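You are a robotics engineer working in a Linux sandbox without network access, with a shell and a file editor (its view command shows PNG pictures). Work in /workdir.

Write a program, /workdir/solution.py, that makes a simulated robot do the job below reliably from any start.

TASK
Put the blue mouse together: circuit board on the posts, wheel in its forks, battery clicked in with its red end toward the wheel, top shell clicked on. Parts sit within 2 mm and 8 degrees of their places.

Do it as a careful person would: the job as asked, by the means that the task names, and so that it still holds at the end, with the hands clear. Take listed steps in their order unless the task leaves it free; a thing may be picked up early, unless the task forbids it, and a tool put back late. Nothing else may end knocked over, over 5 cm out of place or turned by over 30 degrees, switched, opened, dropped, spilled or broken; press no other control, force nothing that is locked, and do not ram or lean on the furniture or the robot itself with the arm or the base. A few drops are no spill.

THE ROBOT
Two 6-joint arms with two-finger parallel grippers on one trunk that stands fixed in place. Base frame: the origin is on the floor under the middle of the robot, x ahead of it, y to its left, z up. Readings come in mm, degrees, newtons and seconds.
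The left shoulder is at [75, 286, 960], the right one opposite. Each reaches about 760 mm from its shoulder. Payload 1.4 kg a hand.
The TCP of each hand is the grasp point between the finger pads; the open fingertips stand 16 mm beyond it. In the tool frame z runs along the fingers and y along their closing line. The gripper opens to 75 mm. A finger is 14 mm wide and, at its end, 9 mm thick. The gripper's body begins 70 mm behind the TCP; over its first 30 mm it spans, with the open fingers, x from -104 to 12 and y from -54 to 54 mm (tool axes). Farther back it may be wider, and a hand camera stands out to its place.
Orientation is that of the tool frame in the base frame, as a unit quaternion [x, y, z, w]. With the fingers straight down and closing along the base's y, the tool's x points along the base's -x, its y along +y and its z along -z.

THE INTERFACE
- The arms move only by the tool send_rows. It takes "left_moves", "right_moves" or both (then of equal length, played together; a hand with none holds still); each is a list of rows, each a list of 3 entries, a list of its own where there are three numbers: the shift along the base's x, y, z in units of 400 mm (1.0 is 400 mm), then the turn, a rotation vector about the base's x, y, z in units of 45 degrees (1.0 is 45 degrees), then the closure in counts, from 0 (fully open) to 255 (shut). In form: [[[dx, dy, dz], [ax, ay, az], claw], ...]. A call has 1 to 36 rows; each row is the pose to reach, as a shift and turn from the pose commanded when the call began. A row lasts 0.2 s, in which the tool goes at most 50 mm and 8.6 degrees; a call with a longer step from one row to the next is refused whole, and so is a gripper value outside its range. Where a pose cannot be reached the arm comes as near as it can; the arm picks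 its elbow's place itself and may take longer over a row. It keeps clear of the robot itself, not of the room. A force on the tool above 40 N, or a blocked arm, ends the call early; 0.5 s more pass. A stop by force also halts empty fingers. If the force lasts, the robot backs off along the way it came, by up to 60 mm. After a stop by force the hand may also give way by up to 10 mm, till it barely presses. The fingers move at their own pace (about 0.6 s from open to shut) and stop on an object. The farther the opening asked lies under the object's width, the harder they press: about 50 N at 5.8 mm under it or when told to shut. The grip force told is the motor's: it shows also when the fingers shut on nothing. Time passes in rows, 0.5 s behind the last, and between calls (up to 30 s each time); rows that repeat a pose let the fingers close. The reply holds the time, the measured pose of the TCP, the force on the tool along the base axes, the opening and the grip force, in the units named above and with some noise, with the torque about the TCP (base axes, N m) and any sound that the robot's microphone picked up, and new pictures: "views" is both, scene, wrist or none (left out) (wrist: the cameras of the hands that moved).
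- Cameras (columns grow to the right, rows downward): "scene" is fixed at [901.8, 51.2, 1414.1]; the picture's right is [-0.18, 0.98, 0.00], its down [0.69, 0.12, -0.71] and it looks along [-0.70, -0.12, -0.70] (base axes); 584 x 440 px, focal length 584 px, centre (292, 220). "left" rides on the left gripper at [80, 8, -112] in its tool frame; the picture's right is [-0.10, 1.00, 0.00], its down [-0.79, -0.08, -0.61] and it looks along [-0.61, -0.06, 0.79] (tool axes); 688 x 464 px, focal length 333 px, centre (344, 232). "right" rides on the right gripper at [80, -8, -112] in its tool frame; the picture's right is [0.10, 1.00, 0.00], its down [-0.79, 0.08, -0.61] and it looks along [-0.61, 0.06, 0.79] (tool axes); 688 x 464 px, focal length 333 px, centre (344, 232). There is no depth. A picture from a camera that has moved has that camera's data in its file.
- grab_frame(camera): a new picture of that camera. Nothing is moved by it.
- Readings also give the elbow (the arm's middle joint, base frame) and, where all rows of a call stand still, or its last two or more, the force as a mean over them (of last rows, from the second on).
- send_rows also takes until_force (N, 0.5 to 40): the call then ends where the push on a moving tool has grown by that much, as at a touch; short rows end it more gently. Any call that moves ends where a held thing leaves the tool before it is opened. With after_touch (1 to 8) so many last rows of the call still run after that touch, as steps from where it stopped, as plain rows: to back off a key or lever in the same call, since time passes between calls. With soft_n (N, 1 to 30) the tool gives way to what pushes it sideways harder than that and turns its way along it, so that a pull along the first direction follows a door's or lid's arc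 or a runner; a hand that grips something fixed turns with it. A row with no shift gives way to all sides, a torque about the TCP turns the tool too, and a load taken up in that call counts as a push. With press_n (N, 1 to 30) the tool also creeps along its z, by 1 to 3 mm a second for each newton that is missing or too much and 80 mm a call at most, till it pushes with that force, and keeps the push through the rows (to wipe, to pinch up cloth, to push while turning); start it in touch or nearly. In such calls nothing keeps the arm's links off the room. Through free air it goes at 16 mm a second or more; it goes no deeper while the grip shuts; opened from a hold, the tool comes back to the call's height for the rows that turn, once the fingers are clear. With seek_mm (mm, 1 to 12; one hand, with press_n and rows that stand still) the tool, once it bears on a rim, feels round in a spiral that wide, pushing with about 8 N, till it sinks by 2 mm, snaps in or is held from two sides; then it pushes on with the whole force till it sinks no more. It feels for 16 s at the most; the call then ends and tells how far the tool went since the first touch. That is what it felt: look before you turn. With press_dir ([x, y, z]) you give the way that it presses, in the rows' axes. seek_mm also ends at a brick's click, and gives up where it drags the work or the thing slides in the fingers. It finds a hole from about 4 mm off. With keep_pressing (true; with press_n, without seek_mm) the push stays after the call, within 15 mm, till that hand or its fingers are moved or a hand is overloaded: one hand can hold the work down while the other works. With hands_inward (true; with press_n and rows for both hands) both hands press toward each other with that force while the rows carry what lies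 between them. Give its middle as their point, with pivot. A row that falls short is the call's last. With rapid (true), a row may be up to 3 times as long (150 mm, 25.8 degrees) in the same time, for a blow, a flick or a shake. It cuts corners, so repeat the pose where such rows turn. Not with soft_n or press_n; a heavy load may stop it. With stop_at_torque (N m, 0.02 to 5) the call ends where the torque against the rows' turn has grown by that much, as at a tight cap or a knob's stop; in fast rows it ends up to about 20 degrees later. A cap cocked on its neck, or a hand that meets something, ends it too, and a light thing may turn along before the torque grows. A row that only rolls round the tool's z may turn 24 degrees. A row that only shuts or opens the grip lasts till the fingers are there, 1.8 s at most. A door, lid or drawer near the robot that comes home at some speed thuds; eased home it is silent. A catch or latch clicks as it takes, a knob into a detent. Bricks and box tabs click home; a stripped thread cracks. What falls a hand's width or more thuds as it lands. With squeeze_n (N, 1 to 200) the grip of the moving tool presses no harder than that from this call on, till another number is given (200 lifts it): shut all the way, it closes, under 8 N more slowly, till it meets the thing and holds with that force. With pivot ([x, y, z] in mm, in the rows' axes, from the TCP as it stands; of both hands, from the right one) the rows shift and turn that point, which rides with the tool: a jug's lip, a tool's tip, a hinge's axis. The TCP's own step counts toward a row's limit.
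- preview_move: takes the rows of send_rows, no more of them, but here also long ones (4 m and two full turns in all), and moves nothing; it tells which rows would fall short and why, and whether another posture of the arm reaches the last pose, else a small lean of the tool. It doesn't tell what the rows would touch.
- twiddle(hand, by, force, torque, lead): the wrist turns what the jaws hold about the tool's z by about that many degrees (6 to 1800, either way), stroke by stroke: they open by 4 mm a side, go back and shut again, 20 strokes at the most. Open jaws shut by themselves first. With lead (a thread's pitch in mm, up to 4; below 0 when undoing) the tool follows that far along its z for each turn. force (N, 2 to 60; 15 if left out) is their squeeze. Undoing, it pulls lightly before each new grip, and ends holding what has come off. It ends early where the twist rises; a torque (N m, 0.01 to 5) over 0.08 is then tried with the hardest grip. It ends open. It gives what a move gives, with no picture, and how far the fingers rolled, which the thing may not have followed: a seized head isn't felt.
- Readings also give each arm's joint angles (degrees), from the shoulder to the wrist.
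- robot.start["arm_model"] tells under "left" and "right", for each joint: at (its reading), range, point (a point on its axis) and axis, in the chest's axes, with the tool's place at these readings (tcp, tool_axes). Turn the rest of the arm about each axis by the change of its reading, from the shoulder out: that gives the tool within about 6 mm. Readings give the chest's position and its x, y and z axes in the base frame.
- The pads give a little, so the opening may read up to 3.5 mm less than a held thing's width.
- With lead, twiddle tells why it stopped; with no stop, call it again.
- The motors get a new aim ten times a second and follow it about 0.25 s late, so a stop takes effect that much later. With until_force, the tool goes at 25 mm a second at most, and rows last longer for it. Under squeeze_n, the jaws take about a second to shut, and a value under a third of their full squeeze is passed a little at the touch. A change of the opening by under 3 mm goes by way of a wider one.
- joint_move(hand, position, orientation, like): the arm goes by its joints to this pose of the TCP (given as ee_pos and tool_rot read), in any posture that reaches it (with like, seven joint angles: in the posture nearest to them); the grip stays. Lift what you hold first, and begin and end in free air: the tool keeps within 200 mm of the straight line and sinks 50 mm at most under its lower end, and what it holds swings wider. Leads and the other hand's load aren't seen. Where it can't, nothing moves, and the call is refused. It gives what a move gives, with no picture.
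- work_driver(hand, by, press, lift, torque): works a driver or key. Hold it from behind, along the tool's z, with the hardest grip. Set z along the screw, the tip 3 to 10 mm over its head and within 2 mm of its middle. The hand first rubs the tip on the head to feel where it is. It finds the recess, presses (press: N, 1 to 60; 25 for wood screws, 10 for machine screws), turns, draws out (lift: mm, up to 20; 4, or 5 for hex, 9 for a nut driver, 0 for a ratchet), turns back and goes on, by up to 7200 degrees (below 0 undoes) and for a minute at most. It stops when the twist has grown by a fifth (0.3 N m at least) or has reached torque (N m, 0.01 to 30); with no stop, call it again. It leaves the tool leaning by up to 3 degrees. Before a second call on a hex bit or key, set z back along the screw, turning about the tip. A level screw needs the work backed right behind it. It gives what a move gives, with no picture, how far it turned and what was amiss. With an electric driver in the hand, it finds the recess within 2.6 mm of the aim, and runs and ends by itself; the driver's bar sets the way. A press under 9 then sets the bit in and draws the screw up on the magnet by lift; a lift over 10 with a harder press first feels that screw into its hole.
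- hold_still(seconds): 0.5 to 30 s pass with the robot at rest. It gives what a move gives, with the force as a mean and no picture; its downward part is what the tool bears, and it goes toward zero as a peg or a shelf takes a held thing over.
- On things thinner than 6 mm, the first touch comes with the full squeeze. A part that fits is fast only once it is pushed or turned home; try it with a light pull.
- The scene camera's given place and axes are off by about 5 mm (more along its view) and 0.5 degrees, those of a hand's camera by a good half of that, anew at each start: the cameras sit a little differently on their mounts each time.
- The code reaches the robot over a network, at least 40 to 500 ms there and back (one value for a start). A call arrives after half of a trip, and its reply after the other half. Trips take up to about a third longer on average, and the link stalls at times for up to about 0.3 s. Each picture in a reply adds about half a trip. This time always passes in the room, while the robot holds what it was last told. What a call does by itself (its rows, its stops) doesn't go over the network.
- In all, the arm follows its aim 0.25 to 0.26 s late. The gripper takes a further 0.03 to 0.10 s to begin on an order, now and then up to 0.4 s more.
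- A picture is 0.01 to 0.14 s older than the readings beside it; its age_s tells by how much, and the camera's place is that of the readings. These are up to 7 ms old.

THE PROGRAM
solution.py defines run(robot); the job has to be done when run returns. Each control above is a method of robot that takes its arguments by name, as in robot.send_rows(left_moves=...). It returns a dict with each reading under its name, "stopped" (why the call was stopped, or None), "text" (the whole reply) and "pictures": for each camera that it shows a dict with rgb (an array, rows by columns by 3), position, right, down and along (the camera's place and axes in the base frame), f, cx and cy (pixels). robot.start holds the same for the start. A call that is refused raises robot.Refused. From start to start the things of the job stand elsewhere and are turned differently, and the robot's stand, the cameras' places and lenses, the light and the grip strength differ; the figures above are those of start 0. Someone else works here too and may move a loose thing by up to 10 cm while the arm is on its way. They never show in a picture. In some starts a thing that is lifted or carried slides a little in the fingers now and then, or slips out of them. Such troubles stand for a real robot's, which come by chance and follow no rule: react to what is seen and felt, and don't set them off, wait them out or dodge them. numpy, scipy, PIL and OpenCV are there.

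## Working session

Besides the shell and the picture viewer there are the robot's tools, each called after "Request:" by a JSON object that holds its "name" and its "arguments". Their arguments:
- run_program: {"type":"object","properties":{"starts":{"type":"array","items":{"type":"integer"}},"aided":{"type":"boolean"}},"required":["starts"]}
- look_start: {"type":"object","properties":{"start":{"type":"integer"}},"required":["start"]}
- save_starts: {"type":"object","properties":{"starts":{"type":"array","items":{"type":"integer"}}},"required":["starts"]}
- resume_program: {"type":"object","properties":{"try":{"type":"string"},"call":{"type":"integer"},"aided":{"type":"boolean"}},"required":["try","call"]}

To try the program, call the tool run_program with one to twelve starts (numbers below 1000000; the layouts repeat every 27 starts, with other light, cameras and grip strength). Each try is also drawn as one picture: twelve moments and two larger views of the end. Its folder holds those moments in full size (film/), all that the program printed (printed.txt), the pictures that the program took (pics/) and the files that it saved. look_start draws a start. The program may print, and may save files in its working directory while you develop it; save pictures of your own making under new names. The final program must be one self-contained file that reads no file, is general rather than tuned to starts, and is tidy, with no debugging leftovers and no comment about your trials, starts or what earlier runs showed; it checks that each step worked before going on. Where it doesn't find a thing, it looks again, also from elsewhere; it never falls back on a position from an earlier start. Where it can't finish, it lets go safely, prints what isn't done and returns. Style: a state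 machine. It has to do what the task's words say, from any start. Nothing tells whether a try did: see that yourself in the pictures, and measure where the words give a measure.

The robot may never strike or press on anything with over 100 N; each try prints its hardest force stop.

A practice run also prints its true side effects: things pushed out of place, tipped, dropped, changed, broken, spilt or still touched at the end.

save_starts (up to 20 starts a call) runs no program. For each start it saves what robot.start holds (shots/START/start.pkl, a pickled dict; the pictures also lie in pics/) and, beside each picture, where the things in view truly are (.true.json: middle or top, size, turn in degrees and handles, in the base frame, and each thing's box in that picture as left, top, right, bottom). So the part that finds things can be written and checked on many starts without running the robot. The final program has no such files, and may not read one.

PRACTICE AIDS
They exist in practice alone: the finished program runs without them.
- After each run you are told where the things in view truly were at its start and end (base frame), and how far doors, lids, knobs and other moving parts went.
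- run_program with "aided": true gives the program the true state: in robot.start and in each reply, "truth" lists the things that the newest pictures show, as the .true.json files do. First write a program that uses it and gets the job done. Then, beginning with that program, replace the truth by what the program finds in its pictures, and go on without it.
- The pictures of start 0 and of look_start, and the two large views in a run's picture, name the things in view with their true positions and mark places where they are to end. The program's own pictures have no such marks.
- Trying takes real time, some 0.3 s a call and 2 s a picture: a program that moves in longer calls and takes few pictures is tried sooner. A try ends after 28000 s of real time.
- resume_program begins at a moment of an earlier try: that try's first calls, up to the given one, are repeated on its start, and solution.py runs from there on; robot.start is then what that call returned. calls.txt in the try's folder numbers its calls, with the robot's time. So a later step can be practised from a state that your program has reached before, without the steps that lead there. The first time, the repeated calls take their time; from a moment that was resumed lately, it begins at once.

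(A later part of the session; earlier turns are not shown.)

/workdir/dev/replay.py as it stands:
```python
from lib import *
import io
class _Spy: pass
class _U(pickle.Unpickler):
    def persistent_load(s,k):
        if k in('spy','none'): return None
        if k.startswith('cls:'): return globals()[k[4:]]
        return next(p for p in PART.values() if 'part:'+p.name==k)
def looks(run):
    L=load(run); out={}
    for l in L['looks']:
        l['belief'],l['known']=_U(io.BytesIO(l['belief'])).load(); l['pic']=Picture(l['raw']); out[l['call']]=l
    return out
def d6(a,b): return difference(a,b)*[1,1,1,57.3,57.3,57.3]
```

```bash
cd /workdir; cat src/a_geom.py src/e_arm.py src/f_belief.py src/g_sight.py; cat dev/hooks.py dev/build.sh dev/ed.py dev/sum.sh dev/log.sh; cat dev/u5.py
```

```text
import collections
import copy
import dataclasses
import functools
import itertools

import cv2
import numpy as np
from scipy.spatial import Delaunay
from scipy.spatial.transform import Rotation

# Lengths are in mm, angles in radians unless a name says otherwise, poses are 4 x 4 matrices.

# ---------------------------------------------------------------- geometry

X, Y, Z = np.eye(3)
DEG = np.pi / 180


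def unit(v):
    return v / np.maximum(np.linalg.norm(v, axis=-1, keepdims=True), 1e-12)


def turn(v):
    """The rotation matrix of a rotation vector."""
    angle = float(np.sqrt(np.dot(v, v)))
    if angle < 1e-12:
        return np.eye(3)
    x, y, z = np.asarray(v) / angle
    k = np.array([[0, -z, y], [z, 0, -x], [-y, x, 0]])
    return np.eye(3) + np.sin(angle) * k + (1 - np.cos(angle)) * k @ k


def turn_vector(rot):
    cosine = (rot[0, 0] + rot[1, 1] + rot[2, 2] - 1) / 2
    if cosine < -0.9:
        return Rotation.from_matrix(rot).as_rotvec()
    axis = np.array([rot[2, 1] - rot[1, 2], rot[0, 2] - rot[2, 0], rot[1, 0] - rot[0, 1]]) / 2
    sine = max(np.sqrt(axis @ axis), 1e-12)
    return axis * np.arctan2(sine, cosine) / sine


def pose(place=(0, 0, 0), rot=None):
    out = np.eye(4)
    out[:3, 3] = place
    if rot is not None:
        out[:3, :3] = rot
    return out


def inverse(frame):
    return pose(-frame[:3, :3].T @ frame[:3, 3], frame[:3, :3].T)


def apply(frame, points):
    return np.asarray(points, float) @ frame[:3, :3].T + frame[:3, 3]


def nudge(frame, step):
    """The pose after a shift and a turn (six numbers) along its own axes."""
    return frame @ pose(step[:3], turn(step[3:]))


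def difference(frame, other):
    """The six numbers that nudge frame to other."""
    rel = inverse(frame) @ other
    return np.r_[rel[:3, 3], turn_vector(rel[:3, :3])]


def heading(frame):
    return np.arctan2(frame[1, 0] - frame[0, 1], frame[0, 0] + frame[1, 1])


def upright(frame, axis):
    """The pose, rolled about one of its own axes until its z points up as far as it can."""
    roll = np.arctan2(np.cross(frame[:3, 2], Z) @ frame[:3, axis], frame[2, 2])
    return frame @ pose(rot=turn(roll * np.eye(3)[axis]))


# ---------------------------------------------------------------- the arms

JOINTS = [0, 1, 3, 4, 5, 6]
LEVER = np.array([1, 1, 1, 150, 150, 150])
STIFFNESS = np.array([80, 80, 80, 10, 10, 10]) * 1000.0     # of the joints, N mm per radian


class Arm:
    """An arm's kinematics and its moves, all in terms of its own readings."""

    def __init__(self, robot, side):
        self.robot, self.side = robot, side
        start = robot.start
        model = start["arm_model"][side]
        chest = pose(start["chest position"], np.array(start["chest axes"]).T)
        self.zero = np.array(model["at"])[JOINTS] * DEG
        self.limits = np.array(model["range"])[JOINTS].T * DEG
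        self.pivots = apply(chest, model["point"])[JOINTS]
        self.axes = unit(np.array(model["axis"])[JOINTS] @ chest[:3, :3].T)
        self.rest = chest @ pose(model["tcp"], Rotation.from_matrix(np.array(model["tool_axes"]).T).as_matrix())
        self.claw, self.snapped, self.adrift = 0, False, False
        self.read(start)
        self.aim = self.forward(self.joints)[0]
        self.mount = inverse(self.aim) @ Picture(start["pictures"][side]).frame

    def forward(self, joints):
        """The tool's pose, how each joint nudges it, and the joints' places and axes."""
        rot, shift = np.eye(3), np.zeros(3)
        pivots, axes = np.empty((6, 3)), np.empty((6, 3))
        for i in range(6):
            pivots[i], axes[i] = rot @ self.pivots[i] + shift, rot @ self.axes[i]
            rot = rot @ turn(self.axes[i] * (joints[i] - self.zero[i]))
            shift = pivots[i] - rot @ self.pivots[i]
        tool = pose(shift, rot) @ self.rest
        slopes = np.c_[np.cross(axes, tool[:3, 3] - pivots) @ tool[:3, :3], axes @ tool[:3, :3]].T
        return tool, slopes, pivots, axes

    def solve(self, goal, joints):
        """The joint angles for a tool pose, from a guess; None if it is out of reach."""
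        for _ in range(25):
            tool, slopes = self.forward(joints)[:2]
            miss, slopes = difference(tool, goal) * LEVER, slopes * LEVER[:, None]
            if np.linalg.norm(miss) < 0.01:
                return joints
            step = np.linalg.solve(slopes.T @ slopes + 4 * np.eye(6), slopes.T @ miss)
            joints = np.clip(joints + step * min(1, 0.5 / np.abs(step).max()), *(self.limits + [[-0.2], [0.2]]))
            joints[2] = max(joints[2], 15 * DEG)
        return None

    def posture(self, goal):
        """Joint angles with the elbow up for a tool pose, from scratch."""
        toward = goal[:3, 3] - self.pivots[0]
        joints = np.array([np.arctan2(toward[1], toward[0]) * self.axes[0, 2], 0.7, 1.3, 1.0, np.pi / 2, 0])
        tool, slopes = self.forward(joints)[:2]
        joints[5] = heading(inverse(tool) @ goal) * np.sign(slopes[5, 5])
        return self.solve(goal, joints) if abs(joints[5]) < self.limits[1, 5] + 0.4 else None

    def loads(self, joints):
        """The weight's torque on the shoulder, the elbow and the two wrist joints, roughly scaled."""
        tool, _, pivots, axes = self.forward(joints)
        masses = np.array([apply(tool, (-44, 0, -110)), 0.8 * pivots[3], 0.8 * pivots[2]])
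        weights = np.array([1, 0.8, 0.8])
        return np.array([np.cross(masses[:n].sum(0) - weights[:n].sum() * pivots[i], -Z) @ axes[i]
                         for i, n in ((1, 3), (2, 2), (3, 1), (4, 1))]) / 300

    def read(self, reply):
        side = self.side
        self.joints = np.array(reply[side + "_joint angles"])[JOINTS] * DEG
        self.sharpen(pose(reply[side + "_ee_pos"], Rotation.from_quat(reply[side + "_tool_rot"]).as_matrix()))
        self.opening = float(reply[side + "_opening"])
        self.force = np.array(reply.get(side + "_mean force", reply[side + "_contact_force"]), float)
        self.snapped |= any(sound in str(reply.get("heard")) for sound in ("snap", "click"))

    def sharpen(self, tool):
        """Brings the coarsely rounded joint angles in line with a reading of the tool's pose."""
        frame, slopes = self.forward(self.joints)[:2]
        weighted = slopes.T * LEVER ** 2
        self.joints = self.joints + np.linalg.solve(weighted @ slopes + 40 ** 2 * np.eye(6),
                                                    weighted @ difference(frame, tool))

    def send(self, poses, **options):
        """Commands tool poses, one for each row."""
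        rows = [[((p[:3, 3] - self.aim[:3, 3]) / 400).tolist(),
                 (turn_vector(p[:3, :3] @ self.aim[:3, :3].T) / (45 * DEG)).tolist(), self.claw] for p in poses]
        reply = self.robot.send_rows(**{self.side + "_moves": rows}, views="none", **options)
        self.read(reply)
        cut_short = reply["stopped"] or "out of reach" in reply["text"]
        self.aim = self.forward(self.joints)[0] if cut_short else poses[-1]
        self.adrift |= bool(cut_short)
        return reply

    def anchor(self):
        """Commands the aim anew, in free air: after a stop the robot's own command is only roughly known."""
        self.adrift = False
        self.read(self.robot.joint_move(hand=self.side, position=self.aim[:3, 3].tolist(),
                                        orientation=Rotation.from_matrix(self.aim[:3, :3]).as_quat().tolist(),
                                        like=np.insert(self.joints / DEG, 2, 0).tolist()))

    def follow(self, waypoints, pace=35.0, rest=3, **options):
        """Moves through waypoints in joint space, at most pace mm a row, and rests there."""
        poses, joints = [], self.commanded()
        for goal in waypoints:
            spans = [np.abs(self.forward(at)[1] @ (goal - joints)) for at in (joints, (joints + goal) / 2, goal)]
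            count = max(max(np.linalg.norm(s[:3]) / pace, np.linalg.norm(s[3:]) / (7.5 * DEG)) for s in spans)
            poses += [self.forward(at)[0] for at in np.linspace(joints, goal, int(count) + 2)[1:]]
            joints = goal
        poses += poses[-1:] * rest
        replies = []
        while poses and not (replies and replies[-1]["stopped"]):
            count = next((i for i, p in enumerate(poses[:36])
                          if np.linalg.norm(difference(self.aim, p)[3:]) > 150 * DEG), 36)
            replies.append(self.send(poses[:count], **options))
            poses = poses[count:]
        return replies[-1]

    def exert(self, force, point):
        """Leads the command so that a point of the tool pushes where it is; both are in the tool's axes."""
        torques = self.forward(self.joints)[1].T @ np.r_[force, np.cross(point, force)]
        return self.follow([self.joints + torques / STIFFNESS], 12)

    def lead(self):
        """How far the command lies beyond the tool."""
        return self.aim[:3, 3] - self.forward(self.joints)[0][:3, 3]

    def commanded(self):
        joints = self.solve(self.aim, self.joints)
        return self.joints if joints is None else joints


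# ---------------------------------------------------------------- what is known, and how well

def spreads(shift, angle):
    """A covariance of a pose from its spreads in mm and in degrees."""
    return np.diag(np.r_[np.broadcast_to(shift, 3), np.broadcast_to(angle, 3) * DEG] ** 2)


def adjoint(frame):
    rot = frame[:3, :3]
    return np.block([[rot, np.cross(frame[:3, 3], rot.T).T], [np.zeros((3, 3)), rot]])


class Link:
    """A pose, and how each unknown nudges it."""

    def __init__(self, frame, slopes):
        self.frame, self.slopes = frame, slopes

    def __matmul__(self, other):
        return Link(self.frame @ other.frame, adjoint(inverse(other.frame)) @ self.slopes + other.slopes)

    def inverse(self):
        return Link(inverse(self.frame), -adjoint(self.frame) @ self.slopes)


OFFSET, SAG, DRIFT = slice(0, 6), slice(6, 10), slice(10, 16)
DRIFT_SPREAD, DRIFT_SPAN = np.array([0.15, 0.2, 0.2, 0.3, 0.25, 0.3]) * DEG, 60 * DEG
BENCH_HEIGHT = 764.0


class Belief:
    """A Kalman filter over the arms' errors, the cameras' mounts and the things' poses."""

    def __init__(self, arms, scene_camera, things):
        self.arms = arms
        sizes = {**dict.fromkeys(arms, 16), **{name: 6 for name in
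                 ("left camera", "right camera", "scene camera", "bench", *things)}}
        ends = np.cumsum(list(sizes.values()))
        self.blocks = {name: slice(end - size, end) for (name, size), end in zip(sizes.items(), ends)}
        self.cov = np.zeros((ends[-1], ends[-1]))
        self.frames, self.parents, self.errors, self.last_joints = {}, {}, {}, {}
        for side, arm in arms.items():
            self.errors[side], self.last_joints[side] = np.zeros(16), arm.joints
            block = self.blocks[side]
            self.cov[block, block] = np.diag(np.r_[[2.2 * DEG] * 6, [0.6 * DEG] * 4, DRIFT_SPREAD] ** 2)
            self.put(side + " camera", arm.mount, spreads((2.5, 2.5, 4), 0.3), side)
        self.put("scene camera", scene_camera, spreads((4, 4, 7), 0.45))
        self.put("bench", pose(BENCH_HEIGHT * Z), spreads((0, 0, 8), (0.1, 0.1, 0)))

    def put(self, name, frame, cov, parent=None):
        """Starts a thing afresh, relative to its parent."""
        block = self.blocks[name]
        self.cov[block], self.cov[:, block] = 0, 0
        self.cov[block, block] = cov
        self.frames[name], self.parents[name] = frame, parent

    def loosen(self, name, cov):
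        block = self.blocks[name]
        self.cov[block, block] += cov

    def attach(self, name, parent):
        """From now on the thing rides with this parent."""
        link = self.between(parent, name)
        change = np.eye(len(self.cov))
        change[self.blocks[name]] = link.slopes
        self.cov = change @ self.cov @ change.T
        self.frames[name], self.parents[name] = link.frame, parent

    def joint_errors(self, side, joints):
        """How far the true joints are from these readings, and how that depends on the unknowns."""
        slopes = np.c_[np.eye(6), np.eye(6)[:, 1:5] * self.arms[side].loads(joints), np.eye(6)]
        return slopes @ self.errors[side], slopes

    def tool_at(self, side, joints):
        return self.arms[side].forward(joints + self.joint_errors(side, joints)[0])[0]

    def joints_for(self, side, goal, near=None):
        """The joint readings at which the tool truly is at the goal; None if it can't get there."""
        arm = self.arms[side]
        joints = arm.posture(goal) if near is None else arm.solve(goal, near)
        return None if joints is None else joints - self.joint_errors(side, joints)[0]

    def locate(self, name):
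        slopes = np.zeros((6, len(self.cov)))
        if name in self.arms:
            arm = self.arms[name]
            error, inner = self.joint_errors(name, arm.joints)
            frame, outer = arm.forward(arm.joints + error)[:2]
            slopes[:, self.blocks[name]] = outer @ inner
            return Link(frame, slopes)
        slopes[:, self.blocks[name]] = np.eye(6)
        link = Link(self.frames[name], slopes)
        return self.locate(self.parents[name]) @ link if self.parents[name] else link

    def between(self, origin, name):
        return self.locate(origin).inverse() @ self.locate(name)

    def __getitem__(self, name):
        return self.locate(name).frame

    def doubt(self, link):
        return link.slopes @ self.cov @ link.slopes.T

    def advance(self, side):
        """The part of an arm's error that follows no rule changes as the arm moves."""
        joints = self.arms[side].joints
        kept = np.exp(-(np.linalg.norm(joints - self.last_joints[side]) + 0.1 * DEG) / DRIFT_SPAN)
        rows = np.arange(len(self.cov))[self.blocks[side]][DRIFT]
        self.errors[side][DRIFT] *= kept
        self.cov[rows] *= kept
        self.cov[:, rows] *= kept
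        self.cov[rows, rows] += (1 - kept ** 2) * DRIFT_SPREAD ** 2
        self.last_joints[side] = joints

    def absorb(self, origin, name, frame, information, pull=0.0, noise=0.0):
        """Takes in a measured pose of a thing in the origin's axes; pull is the data's slope there."""
        total = np.zeros(len(self.cov))
        for _ in range(3):
            link = self.between(origin, name)
            cross = self.cov @ link.slopes.T
            gain = cross @ np.linalg.inv(information @ (link.slopes @ cross + noise) + np.eye(6))
            step = gain @ (pull - information @ (difference(frame, link.frame) - link.slopes @ total)) - total
            total += step
            for key, block in self.blocks.items():
                if key in self.errors:
                    self.errors[key] += step[block]
                elif key in self.frames:
                    self.frames[key] = nudge(self.frames[key], step[block])
        self.cov = self.cov - gain @ information @ cross.T
        self.cov = (self.cov + self.cov.T) / 2


# ---------------------------------------------------------------- seeing things
< truncated lines 342-385 >
...uct((-1.3, 1.3), repeat=3):
            if self.score < CLEAR - 0.1 and blur > 1:
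                start = nudge(self.guess, np.linalg.cholesky(self.doubt)[:, :3] @ corner)
                self.settle(slide(levels[-2:][0], self.model, start, self.others, 6)[0], levels[-2:])
        self.settle(slide(self.picture, self.model, self.fit.frame, self.others, 10, least=10)[0], [self.picture])
        return self

    def starts(self, level, blur):
        def best_of(starts, keep, reach=6):
            tries = [slide(level, self.model, start, self.others, reach) for start in starts]
            return [frame for frame, _ in sorted(tries, key=lambda found: -found[1])[:keep]]

        count = min(int(np.sqrt(self.doubt[5, 5]) * 2.5 / (7 * DEG) + 0.5), 4)
        starts = best_of([self.guess @ pose(rot=turn(7 * DEG * k * Z)) for k in range(-count, count + 1)], 2,
                         int(np.clip(3.5 * blur * level.focal, 4, 60)))
        if blur > 0.015:
            starts = best_of([pose(scale * start[:3, 3], start[:3, :3]) for start in starts
                              for scale in (0.945, 1, 1.055)], len(starts) + 1)
        if np.sqrt(self.doubt[3, 3] + self.doubt[4, 4]) > 11 * DEG:
            starts = best_of(starts + [start @ pose(rot=turn(np.r_[axis, 0])) for start in starts[:2]
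                                       for axis in circle(22 * DEG, 8)], 4)
        return starts

    def accept(self):
        self.belief.loosen(self.name, self.slack)
        pull = self.firmness @ difference(self.guess, self.fit.frame)
        self.belief.absorb(self.camera, self.name, self.fit.frame, self.fit.information, pull, self.noise)


def colour_mask(picture, part, disc):
    """Where the picture has the part's colour; disc makes a round kernel that is so many mm wide."""
    hue, saturation, value = cv2.split(cv2.cvtColor(picture.balanced, cv2.COLOR_RGB2HSV))
    if part is BASE:
        around = cv2.morphologyEx(value, cv2.MORPH_CLOSE, np.ones_like(disc(70)))
        mask = cv2.morphologyEx(np.uint8((value < 0.72 * around) & (saturation < 0.4)), cv2.MORPH_CLOSE, disc(8))
        return cv2.morphologyEx(mask, cv2.MORPH_OPEN, disc(22))
    middle, spread, least = part.hue
    mask = (np.abs((hue - middle + 180) % 360 - 180) < spread) & (saturation * value > 6) & (saturation > least)
    return cv2.morphologyEx(np.uint8(mask), cv2.MORPH_CLOSE, disc(9))


def blobs(picture, camera, part):
    """Places on the bench where the picture shows something like the part, each with its misfit."""
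    height = BENCH_HEIGHT + part.rest + part.patch[2]

    def on_bench(pixel):
        ray = camera[:3, :3] @ picture.ray(pixel)
        depth = (height - camera[2, 3]) / min(ray[2], -0.1)
        return camera[:3, 3] + depth * ray, depth / picture.focal

    def disc(width):
        return cv2.getStructuringElement(cv2.MORPH_ELLIPSE, (int(width / on_bench(picture.centre)[1] / 2) * 2 + 1,) * 2)

    if part is TUB:
        specks = cv2.morphologyEx(picture.smooth.min(2), cv2.MORPH_TOPHAT, disc(8))
        glitter = cv2.GaussianBlur(specks, (0, 0), len(disc(14)))
        rows, columns = np.nonzero((glitter == cv2.dilate(glitter, np.ones_like(disc(80)))) & (glitter > 1))
        found = [(np.log(glitter.max() / glitter[v, u]), on_bench((u, v))[0]) for u, v in zip(columns, rows)]
    else:
        _, _, stats, centres = cv2.connectedComponentsWithStats(colour_mask(picture, part, disc))
        found = [(abs(np.log(area * scale ** 2 / part.area)), place)
                 for area, (place, scale) in zip(stats[1:, cv2.CC_STAT_AREA], map(on_bench, centres[1:]))]
    return [(misfit, place) for misfit, place in found if misfit < 1.9 and 150 < place[0] < 720 and abs(place[1]) < 600]


def recognise(picture, camera, part, model, place, lean, others=()):
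    """Tries the part's model at a place in every heading, and leaning if it may; gives the best fit."""
    view = inverse(camera)
    depth = apply(view, place)[2]
    levels = picture.pyramid(1.5 * model.length * picture.focal / depth)
    reach = int(max(16, 0.22 * model.length) * levels[0].focal / depth) + 2
    firmness = np.linalg.inv(spreads(10, (lean / 2 + 3, lean / 2 + 3, 10)))
    best = None
    slants = np.outer((22, 44, 64, 80), Y) * DEG if part is WHEEL else at_height(circle(22 * DEG, 6), 0)
    for leans in ([0 * Z], slants)[:1 + (lean > 10)]:
        starts = [view @ pose(place, turn(yaw * Z) @ turn(slant)) @ pose(-part.patch)
                  for slant in leans for yaw in np.arange(0, 360, 12) * DEG]
        tries = [slide(levels[0], model, start, others, reach, 10 if part is TUB else 30) for start in starts]
        for start, _ in sorted(tries, key=lambda found: -found[1])[:5]:
            frame, reaches = start, (5, 3, 2)
            for level in levels:
                fit = refine(level, model, frame, others, reaches, (start, firmness))
                frame, reaches = fit.frame, (3, 2)
            best = fit if best is None or fit.score > best.score else best
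        if best.score > CLEAR:
            break
    return best




# ================= development hooks
import pickle as _pk, time as _tm, os as _os, traceback as _tb, re as _re
np.set_printoptions(precision=1, suppress=True, linewidth=170)
RESUME = None
import builtins as _bi
_OUT=[]
def print(*a):
    t=' '.join(map(str,a)); _OUT.append(t)
    if not t.startswith(('  ','==')): _bi.print(t[:1500])
VERBOSE = 1
class _Spy:
    def __init__(s, robot): s._r=robot; s.start=robot.start; s.Refused=robot.Refused; s.calls=0; s.log=[]; s.t=0; s.truth=None
    def __getstate__(s): return dict(calls=s.calls,t=s.t)
    def __setstate__(s,d): s.__dict__.update(d)
    def __getattr__(s, name):
        if name.startswith('_'): raise AttributeError(name)
        def call(**k):
            s.calls+=1; r=getattr(s._r,name)(**k); s.t=r.get('time_s',s.t); s.last=r
            if r.get('truth'): s.truth=r['truth']
            s.log.append((s.calls,name,k,{a:b for a,b in r.items() if a!='pictures'}))
            extra=[l for l in r['text'].split('\n') if l.strip() and not _re.match(r'(time_s|left_|right_|chest|left joints allow|right joints allow)',l) and name!='grab_frame' and not l.startswith('stops so far')]
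            if extra: print('      #%d'%s.calls,' / '.join(extra)[:400])
            return r
        return call
_D=dict(views=[],looks=[],cur=None,n=0)
def _overlay(pic,model,frame,others,txt,ok):
    c=pic.project(apply(frame,(model.points.min(0)+model.points.max(0))/2)); s=float(np.clip(230/(model.length*pic.focal/max(frame[2,3],50)),1.2,4)); box=np.array([330,280])
    lo=c-box/2/s; im0=(255*(pic.rgb[:,:,::-1]/255.)**.75).astype(np.uint8)
    im=cv2.warpAffine(im0,np.array([[s,0,-lo[0]*s],[0,s,-lo[1]*s]]),(330,280),flags=cv2.INTER_CUBIC)
    e=Edges(pic,model,frame,others,spacing=2.5)
    if len(e):
        e.scan(3); w=e.match(np.zeros(len(e)),1.2)[1]
        for u,ww in zip((e.pixels-lo)*s,w): cv2.circle(im,tuple(np.round(u*8).astype(int)),6,(0,255,0) if ww>0.2 else (0,0,255),-1,cv2.LINE_AA,3)
    cv2.putText(im,txt,(3,14),0,0.45,(0,0,0),3); cv2.putText(im,txt,(3,14),0,0.45,(0,255,255) if ok else (0,0,255),1)
    _D['views'].append(im)
def _wrap(cls,name):
    def deco(f):
        old=getattr(cls,name); setattr(cls,name,lambda self,*a,**k: f(old,self,*a,**k))
    return deco
_S=[]
@_wrap(Sighting,'__init__')
def _(old,s,*a,**k): old(s,*a,**k); s.taken=False; _S.append(s)
@_wrap(Sighting,'accept')
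def _(old,s): old(s); s.taken=True
def _say(s): return '%s%.2f s%.1f d%.1f n%d'%('*' if s.taken else '',s.score,s.surprise,np.linalg.norm(s.fit.frame[:3,3]-s.guess[:3,3]),s.fit.count)
@_wrap(Workplace,'look')
def _(old,w,*a,**k):
    _S.clear(); old(w,*a,**k); _D['n']=w.robot.calls
    raw=w.robot.last['pictures'][w.camera.split()[0]]
    _D['looks'].append(dict(call=w.robot.calls,state=_D['cur'],camera=w.camera,raw=raw,belief=_pk.dumps((w.belief,[p.name for p in w.known])),seated=[p.name for p in w.seated]))
    if VERBOSE: print('    look #%d %s'%(w.robot.calls,w.camera),*['fingers '+_say(s) for s in _S])
@_wrap(Workplace,'spot')
def _(old,w,part,*a,**k):
    _S.clear(); t=_tm.process_time(); ok=old(w,part,*a,**k)
    s=next((s for s in _S if s.taken),None) or max(_S,key=lambda s:s.score)
    rel=difference(pose(part.seat),w.belief.between(BASE.name,part.name).frame)*[1,1,1,57.3,57.3,57.3] if part.seat and BASE in w.known else w.place_of(part)[:3,3]
    if VERBOSE: print('      %-13s'%part.name,'ok ' if ok else 'NO ',' | '.join(map(_say,_S)),rel,'%.1fs'%(_tm.process_time()-t))
    _overlay(w.picture,s.model,s.fit.frame,s.others,'#%d %s %s'%(_D['n'],_D['cur'],_say(s)),ok)
    return ok
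_recognise=recognise
def recognise(picture,camera,part,model,place,lean,others=()):
    t=_tm.process_time(); f=_recognise(picture,camera,part,model,place,lean,others)
    if VERBOSE: print('      recognise',part.name,place,'%.2f n%d'%(f.score,f.count),(camera@f.frame)[:3,3],'%.1fs'%(_tm.process_time()-t))
    _overlay(picture,model,f.frame,others,'#%d recog %.2f'%(_D['n'],f.score),f.score>SURE)
    return f
@_wrap(Workplace,'shift')
def _(old,w,goal,*a,**k):
    before=w.tool; m=w.miss(goal); r=old(w,goal,*a,**k); a=w.arm
    if VERBOSE: print('    shift #%d'%w.robot.calls,'asked',m,'went',apply(w.tool,FINGERTIP)-apply(before,FINGERTIP),'twist %.1f'%(np.linalg.norm(difference(w.tool,goal)[3:])/DEG),'lead',a.lead(),'F',a.force,'op',a.opening)
    return r
@_wrap(Arm,'exert')
def _(old,a,f,p):
    before=a.forward(a.joints)[0]; r=old(a,f,p)
    if VERBOSE: print('    exert #%d %.0f'%(a.robot.calls,np.linalg.norm(f)),'went',apply(a.forward(a.joints)[0],FINGERTIP)-apply(before,FINGERTIP),'lead',a.lead(),'F',a.force,'op',a.opening,'gap %.1f'%-_D['m'].work.miss(_D['m'].tool_for(0))[2] if _D['m'].work.held and _D['m'].tries<len(NUDGES) else '')
    return r
@_wrap(Workplace,'travel')
def _(old,w,goal,*a,**k):
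    r=old(w,goal,*a,**k); a=w.arm
    if VERBOSE: print('    travel #%d'%w.robot.calls,w.side,goal[:3,3],'miss',w.miss(goal),'q',np.round(a.joints/DEG),'F',a.force)
    return r
@_wrap(Workplace,'grip')
def _(old,w,o,*a,**k):
    r=old(w,o,*a,**k)
    if VERBOSE: print('    grip #%d %.1f ->'%(w.robot.calls,o),w.arm.opening,w.robot.last[w.side+'_grasp_force'],'F',w.arm.force)
    return r
DROP=()
@_wrap(Workplace,'travel')
def _(old,w,goal,*a,**k):
    if w.held and w.held.name in DROP and w.held.name not in _D.setdefault('dropped',[]) and _D['cur']=='carry':
        _D['dropped'].append(w.held.name)
        rng=np.random.default_rng(int(abs(w.robot.start['left_ee_pos'][0])*10)+len(w.held.name)); f=rng.uniform(0,1)
        step=difference(w.tool,goal); mid=nudge(w.tool,np.r_[f*step[:3],f*step[3:]]); old(w,mid)
        w.grip(w.arm.opening+rng.uniform(4,8)); w.grip(0)
        print('DROPPED',w.held.name,'f=%.2f'%f,apply(inverse(w.place_of(BASE)),w.place_of(w.held)[:3,3]),w.arm.opening)
        raise Trouble('dropped on purpose')
    return old(w,goal,*a,**k)
class _P(_pk.Pickler):
    def persistent_id(s,o):
        if isinstance(o,Part): return 'part:'+o.name
        if isinstance(o,_Spy): return 'spy'
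        if isinstance(o,Picture): return 'none'
        if isinstance(o,type) and globals().get(o.__name__) is o: return 'cls:'+o.__name__
class _U(_pk.Unpickler):
    def persistent_load(s,k):
        if k=='spy': return s.spy
        if k=='none': return None
        if k.startswith('cls:'): return globals()[k[4:]]
        return next(p for p in globals().values() if isinstance(p,Part) and 'part:'+p.name==k)
def _dump(o):
    import io; b=io.BytesIO(); _P(b).dump(o); return b.getvalue()
class _Pk:
    dumps=staticmethod(_dump); dump=staticmethod(_pk.dump); load=staticmethod(_pk.load)
_pk=_Pk
_CK={}
@_wrap(Assembly,'step')
def _(old,m,state):
    spy=m.work.robot; _D['cur']=state.__name__; _D['m']=m
    print('== %s %s  #%d t=%.0f cpu=%.0f'%(state.__name__,m.part.name if m.part else '',spy.calls,spy.t,_tm.process_time()-_D['t0']),
          *([(m.grasp.side,m.grasp.hold.point,m.grasp.hold.across,m.grasp.facing,m.grasp.pitch,m.grasp.lean,'stopover' if m.stopover is not None else '')] if state.__name__=='reach' else []))
    return old(m,state)
def run(robot):
    import io
    spy=_Spy(robot); _D.update(views=[],looks=[],dropped=[],t0=_tm.process_time()); _CK.clear()
    try:
        Assembly(spy).run()
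    except Exception: print(_tb.format_exc())
    print('END calls %d t=%.0f cpu=%.0f'%(spy.calls,spy.t,_tm.process_time()-_D['t0']))
    open('detail.txt','w').write('\n'.join(_OUT)+'\n'); _OUT.clear()
    _pk.dump(dict(looks=_D['looks'],log=spy.log,start=robot.start),open('log.pkl','wb'))
    v=_D['views']
    for k in range(0,len(v),20):
        ims=v[k:k+20]; ims+=[np.zeros_like(ims[0])]*(-len(ims)%5)
        cv2.imwrite('fits%d.jpg'%(k//20),np.vstack([np.hstack(ims[i:i+5]) for i in range(0,len(ims),5)]),[1,88])
#!/bin/bash
# build.sh [dev [extra python lines]]
cd /workdir
if [ "$1" = dev ]; then cat src/[a-z]_*.py dev/hooks.py > solution.py; shift; for l in "$@"; do echo "$l" >> solution.py; done
else cat src/[a-z]_*.py > solution.py; fi
python3 -c "import ast;ast.parse(open('solution.py').read())" && wc -l solution.py
def sub(f,a,b,n=1):
    f='/workdir/src/'+[x for x in __import__('os').listdir('/workdir/src') if x.startswith(f)][0]
    s=open(f).read(); assert s.count(a)>=1,(f,a); assert n==0 or s.count(a)==1,('several',f,a); open(f,'w').write(s.replace(a,b))
#!/bin/bash
# sum.sh RUN : one short digest for each start of a run
for d in /workdir/runs/$1*; do echo "--- $(basename $d): $(grep '^END' $d/detail.txt) | $(grep -E '^(The mouse|Not done)' $d/detail.txt)"; grep -E '^(Setback|Traceback)' $d/detail.txt | cut -c1-110 | uniq -c; done
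#!/bin/bash
# log.sh RUNDIRPREFIX from to [all]
f=$(ls -d /workdir/runs/$1* | head -1)/detail.txt
if [ -n "$4" ]; then cat $f; else grep -v "^    shift" $f; fi | sed 's/  */ /g; s/\[ /[/g; s/ [0-9.]*s$//' | cut -c1-150 | sed -n "/$2/,/$3/p"
from u1 import *
import time
L=looks('029_start109'); l=L[14]; b=l['belief']
boxes=[BEAM]+[(b[p.name],p.low,p.high) for p in (TUB,BASE,*ORDER) if p.name in l['known'] and p is not BOARD]
P=Planner(b,BOARD,[]); src=b[BOARD.name]; print(src)
for hold in BOARD.holds:
  for side in SIDES:
    for facing in (-1,1):
        print(hold.across,side,facing)
        for lean in (-24,-16,-8,0,8,16,24):
            row=''
            for pitch in range(-45,31,5):
                g=Grasp(BOARD,hold,side,facing,pitch,lean); tool=src@g.tool(); hand=hand_points(g.opening); pts=apply(tool,hand)
                c=[clearance(pts,[x]) for x in boxes]; low=pts[hand[:,2]<0,2].min()-b['bench'][2,3]-6
                st=strain(b.arms[side],b.joints_for(side,tool)); a=P.awkwardness(g,src,boxes,False)
                row+=' %4s'%('%.1f'%a if np.isfinite(a) else ('b%d'%np.argmin(c) if min(c)<0 else '')+('f' if low<0 else '')+('r' if not np.isfinite(st) else ''))
            if any('.' in x for x in row.split()) or lean==0: print('  %3d'%lean,row)
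```

```bash
cd /workdir; diff -r dev/keep/src_028 src; cat dev/u1.py; cat dev/t7.py
```

```text
diff -r dev/keep/src_028/c_parts.py src/c_parts.py
126a127,129
>     pitches: tuple = range(-45, 11, 5)                  # degrees by which the fingers' backs may be lowered
>     leans: tuple = (0, -4, 4, -8, 8, -13, 13)           # and by which they may lean to a side
>     spare: bool = False     # good only for moving the part to where another hold can be had
142d144
<     steepest: int = 0       # degrees by which the fingers' backs may be pitched down
158c160,161
<              holds=(Hold((0, 6, 10.8), 15.2, 12, 2.5), Hold((0, 6, 8), 10, 13, 3.5, across=1, cost=0.7)), steepest=15)
---
>              holds=(Hold((0, 6, 10.8), 15.2, 12, 2.5, pitches=range(-45, 16, 5)),
>                     Hold((0, 6, 8), 10, 13, 3.5, across=1, cost=0.7, pitches=range(-45, 16, 5))))
160c163,164
<              holds=(Hold((0, 0, 6), 8.2, 16, 2.5),), steepest=10)
---
>              holds=(Hold((0, 0, 6), 8.2, 16, 2.5),
>                     Hold((0, 0, -7), 24.2, 10, 2.5, across=1, pitches=(0, -15, 18, 25, -45), leans=(0,), spare=True)))
162,165c166,170
<                entry=13, holds=(Hold((0, 0, -3.2), 13.9, 11, 2.5),), clicks=True)
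< TOP = Part("top shell", top_shell(), (217, 16, 0.35), 5500, seat=(0, 0, 7.1), entry=25.5,
<            holds=tuple(Hold((0, y, 2.5), 58, 6, 2.2, cost=(y / 14) ** 2) for y in (0, -12, 12, -24)),
<            steepest=10, clicks=True)
---
>                entry=13, clicks=True,
>                holds=(Hold((0, 0, -3.2), 13.9, 11, 2.5, pitches=range(-45, 1, 5)),
>                       Hold((0, 0, -3.2), 50.4, 12, 2.5, across=1, pitches=(0, -15), leans=(0,), spare=True)))
> TOP = Part("top shell", top_shell(), (217, 16, 0.35), 5500, seat=(0, 0, 7.1), entry=25.5, clicks=True,
>            holds=tuple(Hold((0, y, 2.5), 58, 6, 2.2, cost=(y / 14) ** 2) for y in (0, -12, 12, -24)))
diff -r dev/keep/src_028/g_sight.py src/g_sight.py
39a40
>         levels = self.picture.pyramid(self.model.length * self.picture.focal / depth)
42d42
<             levels = self.picture.pyramid(self.model.length * self.picture.focal / depth)
44a45,48
>         for corner in itertools.product((-1.3, 1.3), repeat=3):
>             if self.score < CLEAR - 0.1 and blur > 1:
>                 start = nudge(self.guess, np.linalg.cholesky(self.doubt)[:, :3] @ corner)
>                 self.settle(slide(levels[-2:][0], self.model, start, self.others, 6)[0], levels[-2:])
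114,116c118,121
<     for leans in ([(0, 0)], circle(22 * DEG, 6))[:1 + (lean > 10)]:
<         starts = [view @ pose(place, turn(np.r_[axis, 0]) @ turn(yaw * Z)) @ pose(-part.patch)
<                   for axis in leans for yaw in np.arange(0, 360, 12) * DEG]
---
>     slants = np.outer((22, 44, 64, 80), Y) * DEG if part is WHEEL else at_height(circle(22 * DEG, 6), 0)
>     for leans in ([0 * Z], slants)[:1 + (lean > 10)]:
>         starts = [view @ pose(place, turn(yaw * Z) @ turn(slant)) @ pose(-part.patch)
>                   for slant in leans for yaw in np.arange(0, 360, 12) * DEG]
diff -r dev/keep/src_028/h_plan.py src/h_plan.py
81,82c81,82
<         choices = itertools.product(part.holds, belief.arms, (-1, 1), range(-35, part.steepest + 1, 5),
<                                     (0, -4, 4, -8, 8))
---
>         choices = itertools.product(part.holds, belief.arms, (-1, 1), range(-45, part.steepest + 1, 5),
>                                     (0, -4, 4, -8, 8, -13, 13))
diff -r dev/keep/src_028/i_work.py src/i_work.py
116c116,117
<         height = self.level + part.rest + 0.15 * lean
---
>         rest = -min(part.model.points @ frame[2, :3]) if part in self.fallen else part.rest
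>         height = self.level + rest + 0.15 * lean
diff -r dev/keep/src_028/j_task.py src/j_task.py
5,6c5,6
< BASE_SLACK = BASE.spreads((4, 4, 0), (0, 0, 4))
< PATIENCE = 12                                           # setbacks for each part
---
> BASE_SLACKS = BASE.spreads((4, 4, 0), (0, 0, 4)), BASE.spreads(5, (2, 2, 4))
> PATIENCE = 16                                           # setbacks for each part
257c257
<         if not work.spot(BASE, 0, BASE_SLACK):
---
>         if not work.spot(BASE, 0, *BASE_SLACKS):
274c274
<             elif not work.spot(BASE, 0, BASE_SLACK):
---
>             elif not work.spot(BASE, 0, *BASE_SLACKS):
317c317
<             if not work.spot(BASE, BASE.spreads((0.7, 0.7, 0.3), (0, 0, 0.7)), BASE_SLACK):
---
>             if not work.spot(BASE, BASE.spreads((0.7, 0.7, 0.3), (0, 0, 0.7)), *BASE_SLACKS):
import sys, os
from replay import *
from multiprocessing import Pool
def setup(l,part):
    b=l['belief']; side=l['camera'].split()[0]
    seated=tuple(p for p in ORDER if p.name in l['seated'])
    model=assembled(seated) if part is BASE else part.model
    others=[(gripper(b.arms[side].opening),b.between(l['camera'],side).frame)]
    others+=[(p.model,b.between(l['camera'],p.name).frame) for p in (TUB,BASE,*ORDER) if p.name in l['known'] and p is not part and not (part is BASE and p in seated)]
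    return b,l['pic'],l['camera'],part.name,model,others
def job(run):
    out=[]
    for c,l in looks(run).items():
        if l['state'] not in('carry','align') : continue
        a=setup(l,BASE); held=[p for p in ORDER if l['belief'].parents.get(p.name) in ('left','right')]
        r=[Sighting(*a,sl).seek() for sl in (0,BASE_SLACKS[0],BASE.spreads(4,4))]
        step=difference(r[0].guess,r[2].fit.frame)
        out.append((run,c,l['state'],held[0].name if held else '',[(s.score,s.surprise) for s in r],np.linalg.norm(apply(r[2].fit.frame,(0,15,10))-apply(r[0].fit.frame,(0,15,10))),np.sqrt(step@r[0].firmness@step),np.sqrt(step@r[1].firmness@step)))
    return out
if __name__=='__main__':
    runs=[r for r in sorted(os.listdir('../runs')) if r[:3] in('022','025','026','027','029') and os.path.exists('../runs/'+r+'/log.pkl')]
    with Pool(4) as p: R=sum(p.map(job,runs),[])
    pickle.dump(R,open('u1.pk','wb'))
    print(len(R))
    for r in R:
        if r[4][2][0]>max(r[4][0][0],r[4][1][0])+0.05 or (r[4][0][0]<0.45 and r[3]!='top shell'): print(r[0],r[1],r[2],r[3],' '.join('%.2f/%.1f'%s for s in r[4]),'d%.1f'%r[5],'s0 %.1f s1 %.1f'%r[6:])
from lib import *
import time,sys
for i in range(int(sys.argv[1]),27,2):
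    s=shot(i); T=truth(i); arms={h:Arm(Fake(s),h) for h in ('left','right')}
    B=Belief(arms,np.eye(4),[])
    out='%2d'%i; t0=time.time()
    for n in ('board',):
        p=PART[n]
        boxes=[BEAM,(T['tub']@pose([-7,0,0]),TUB.low,TUB.high)]+[(T[m],PART[m].low,PART[m].high) for m in ('wheel','battery','top')[('board','wheel','battery','top').index(n):]]
        P=Planner(B,p,[]); seat=T['base']@pose(p.seat)
        c,g=P.direct(T[n],boxes,seat,boxes)
        say=lambda g,c: ' %-5s a%d f%2d p%3d l%2d c%4.1f'%(g.side,g.hold.across,g.facing,g.pitch,g.lean,c) if g else ' NONE'
        out+=' | %-7s'%n+say(g,c)
        if c>6:
            c,g,f=P.detour(P.shortlist(T[n],boxes,False),P.shortlist(seat,boxes,True),apply(T['base'],[(-75,-30,0),(-120,-20,0),(-70,-40,0)]),boxes+[(T['base'],BASE.low,BASE.high)])
            out+=' detour'+say(g,c)+(' %s %.0f'%(apply(inverse(T['base']),f[:3,3]).round(),heading(f)/DEG) if g else '')
    print(out,'%.0fs'%(time.time()-t0))
```

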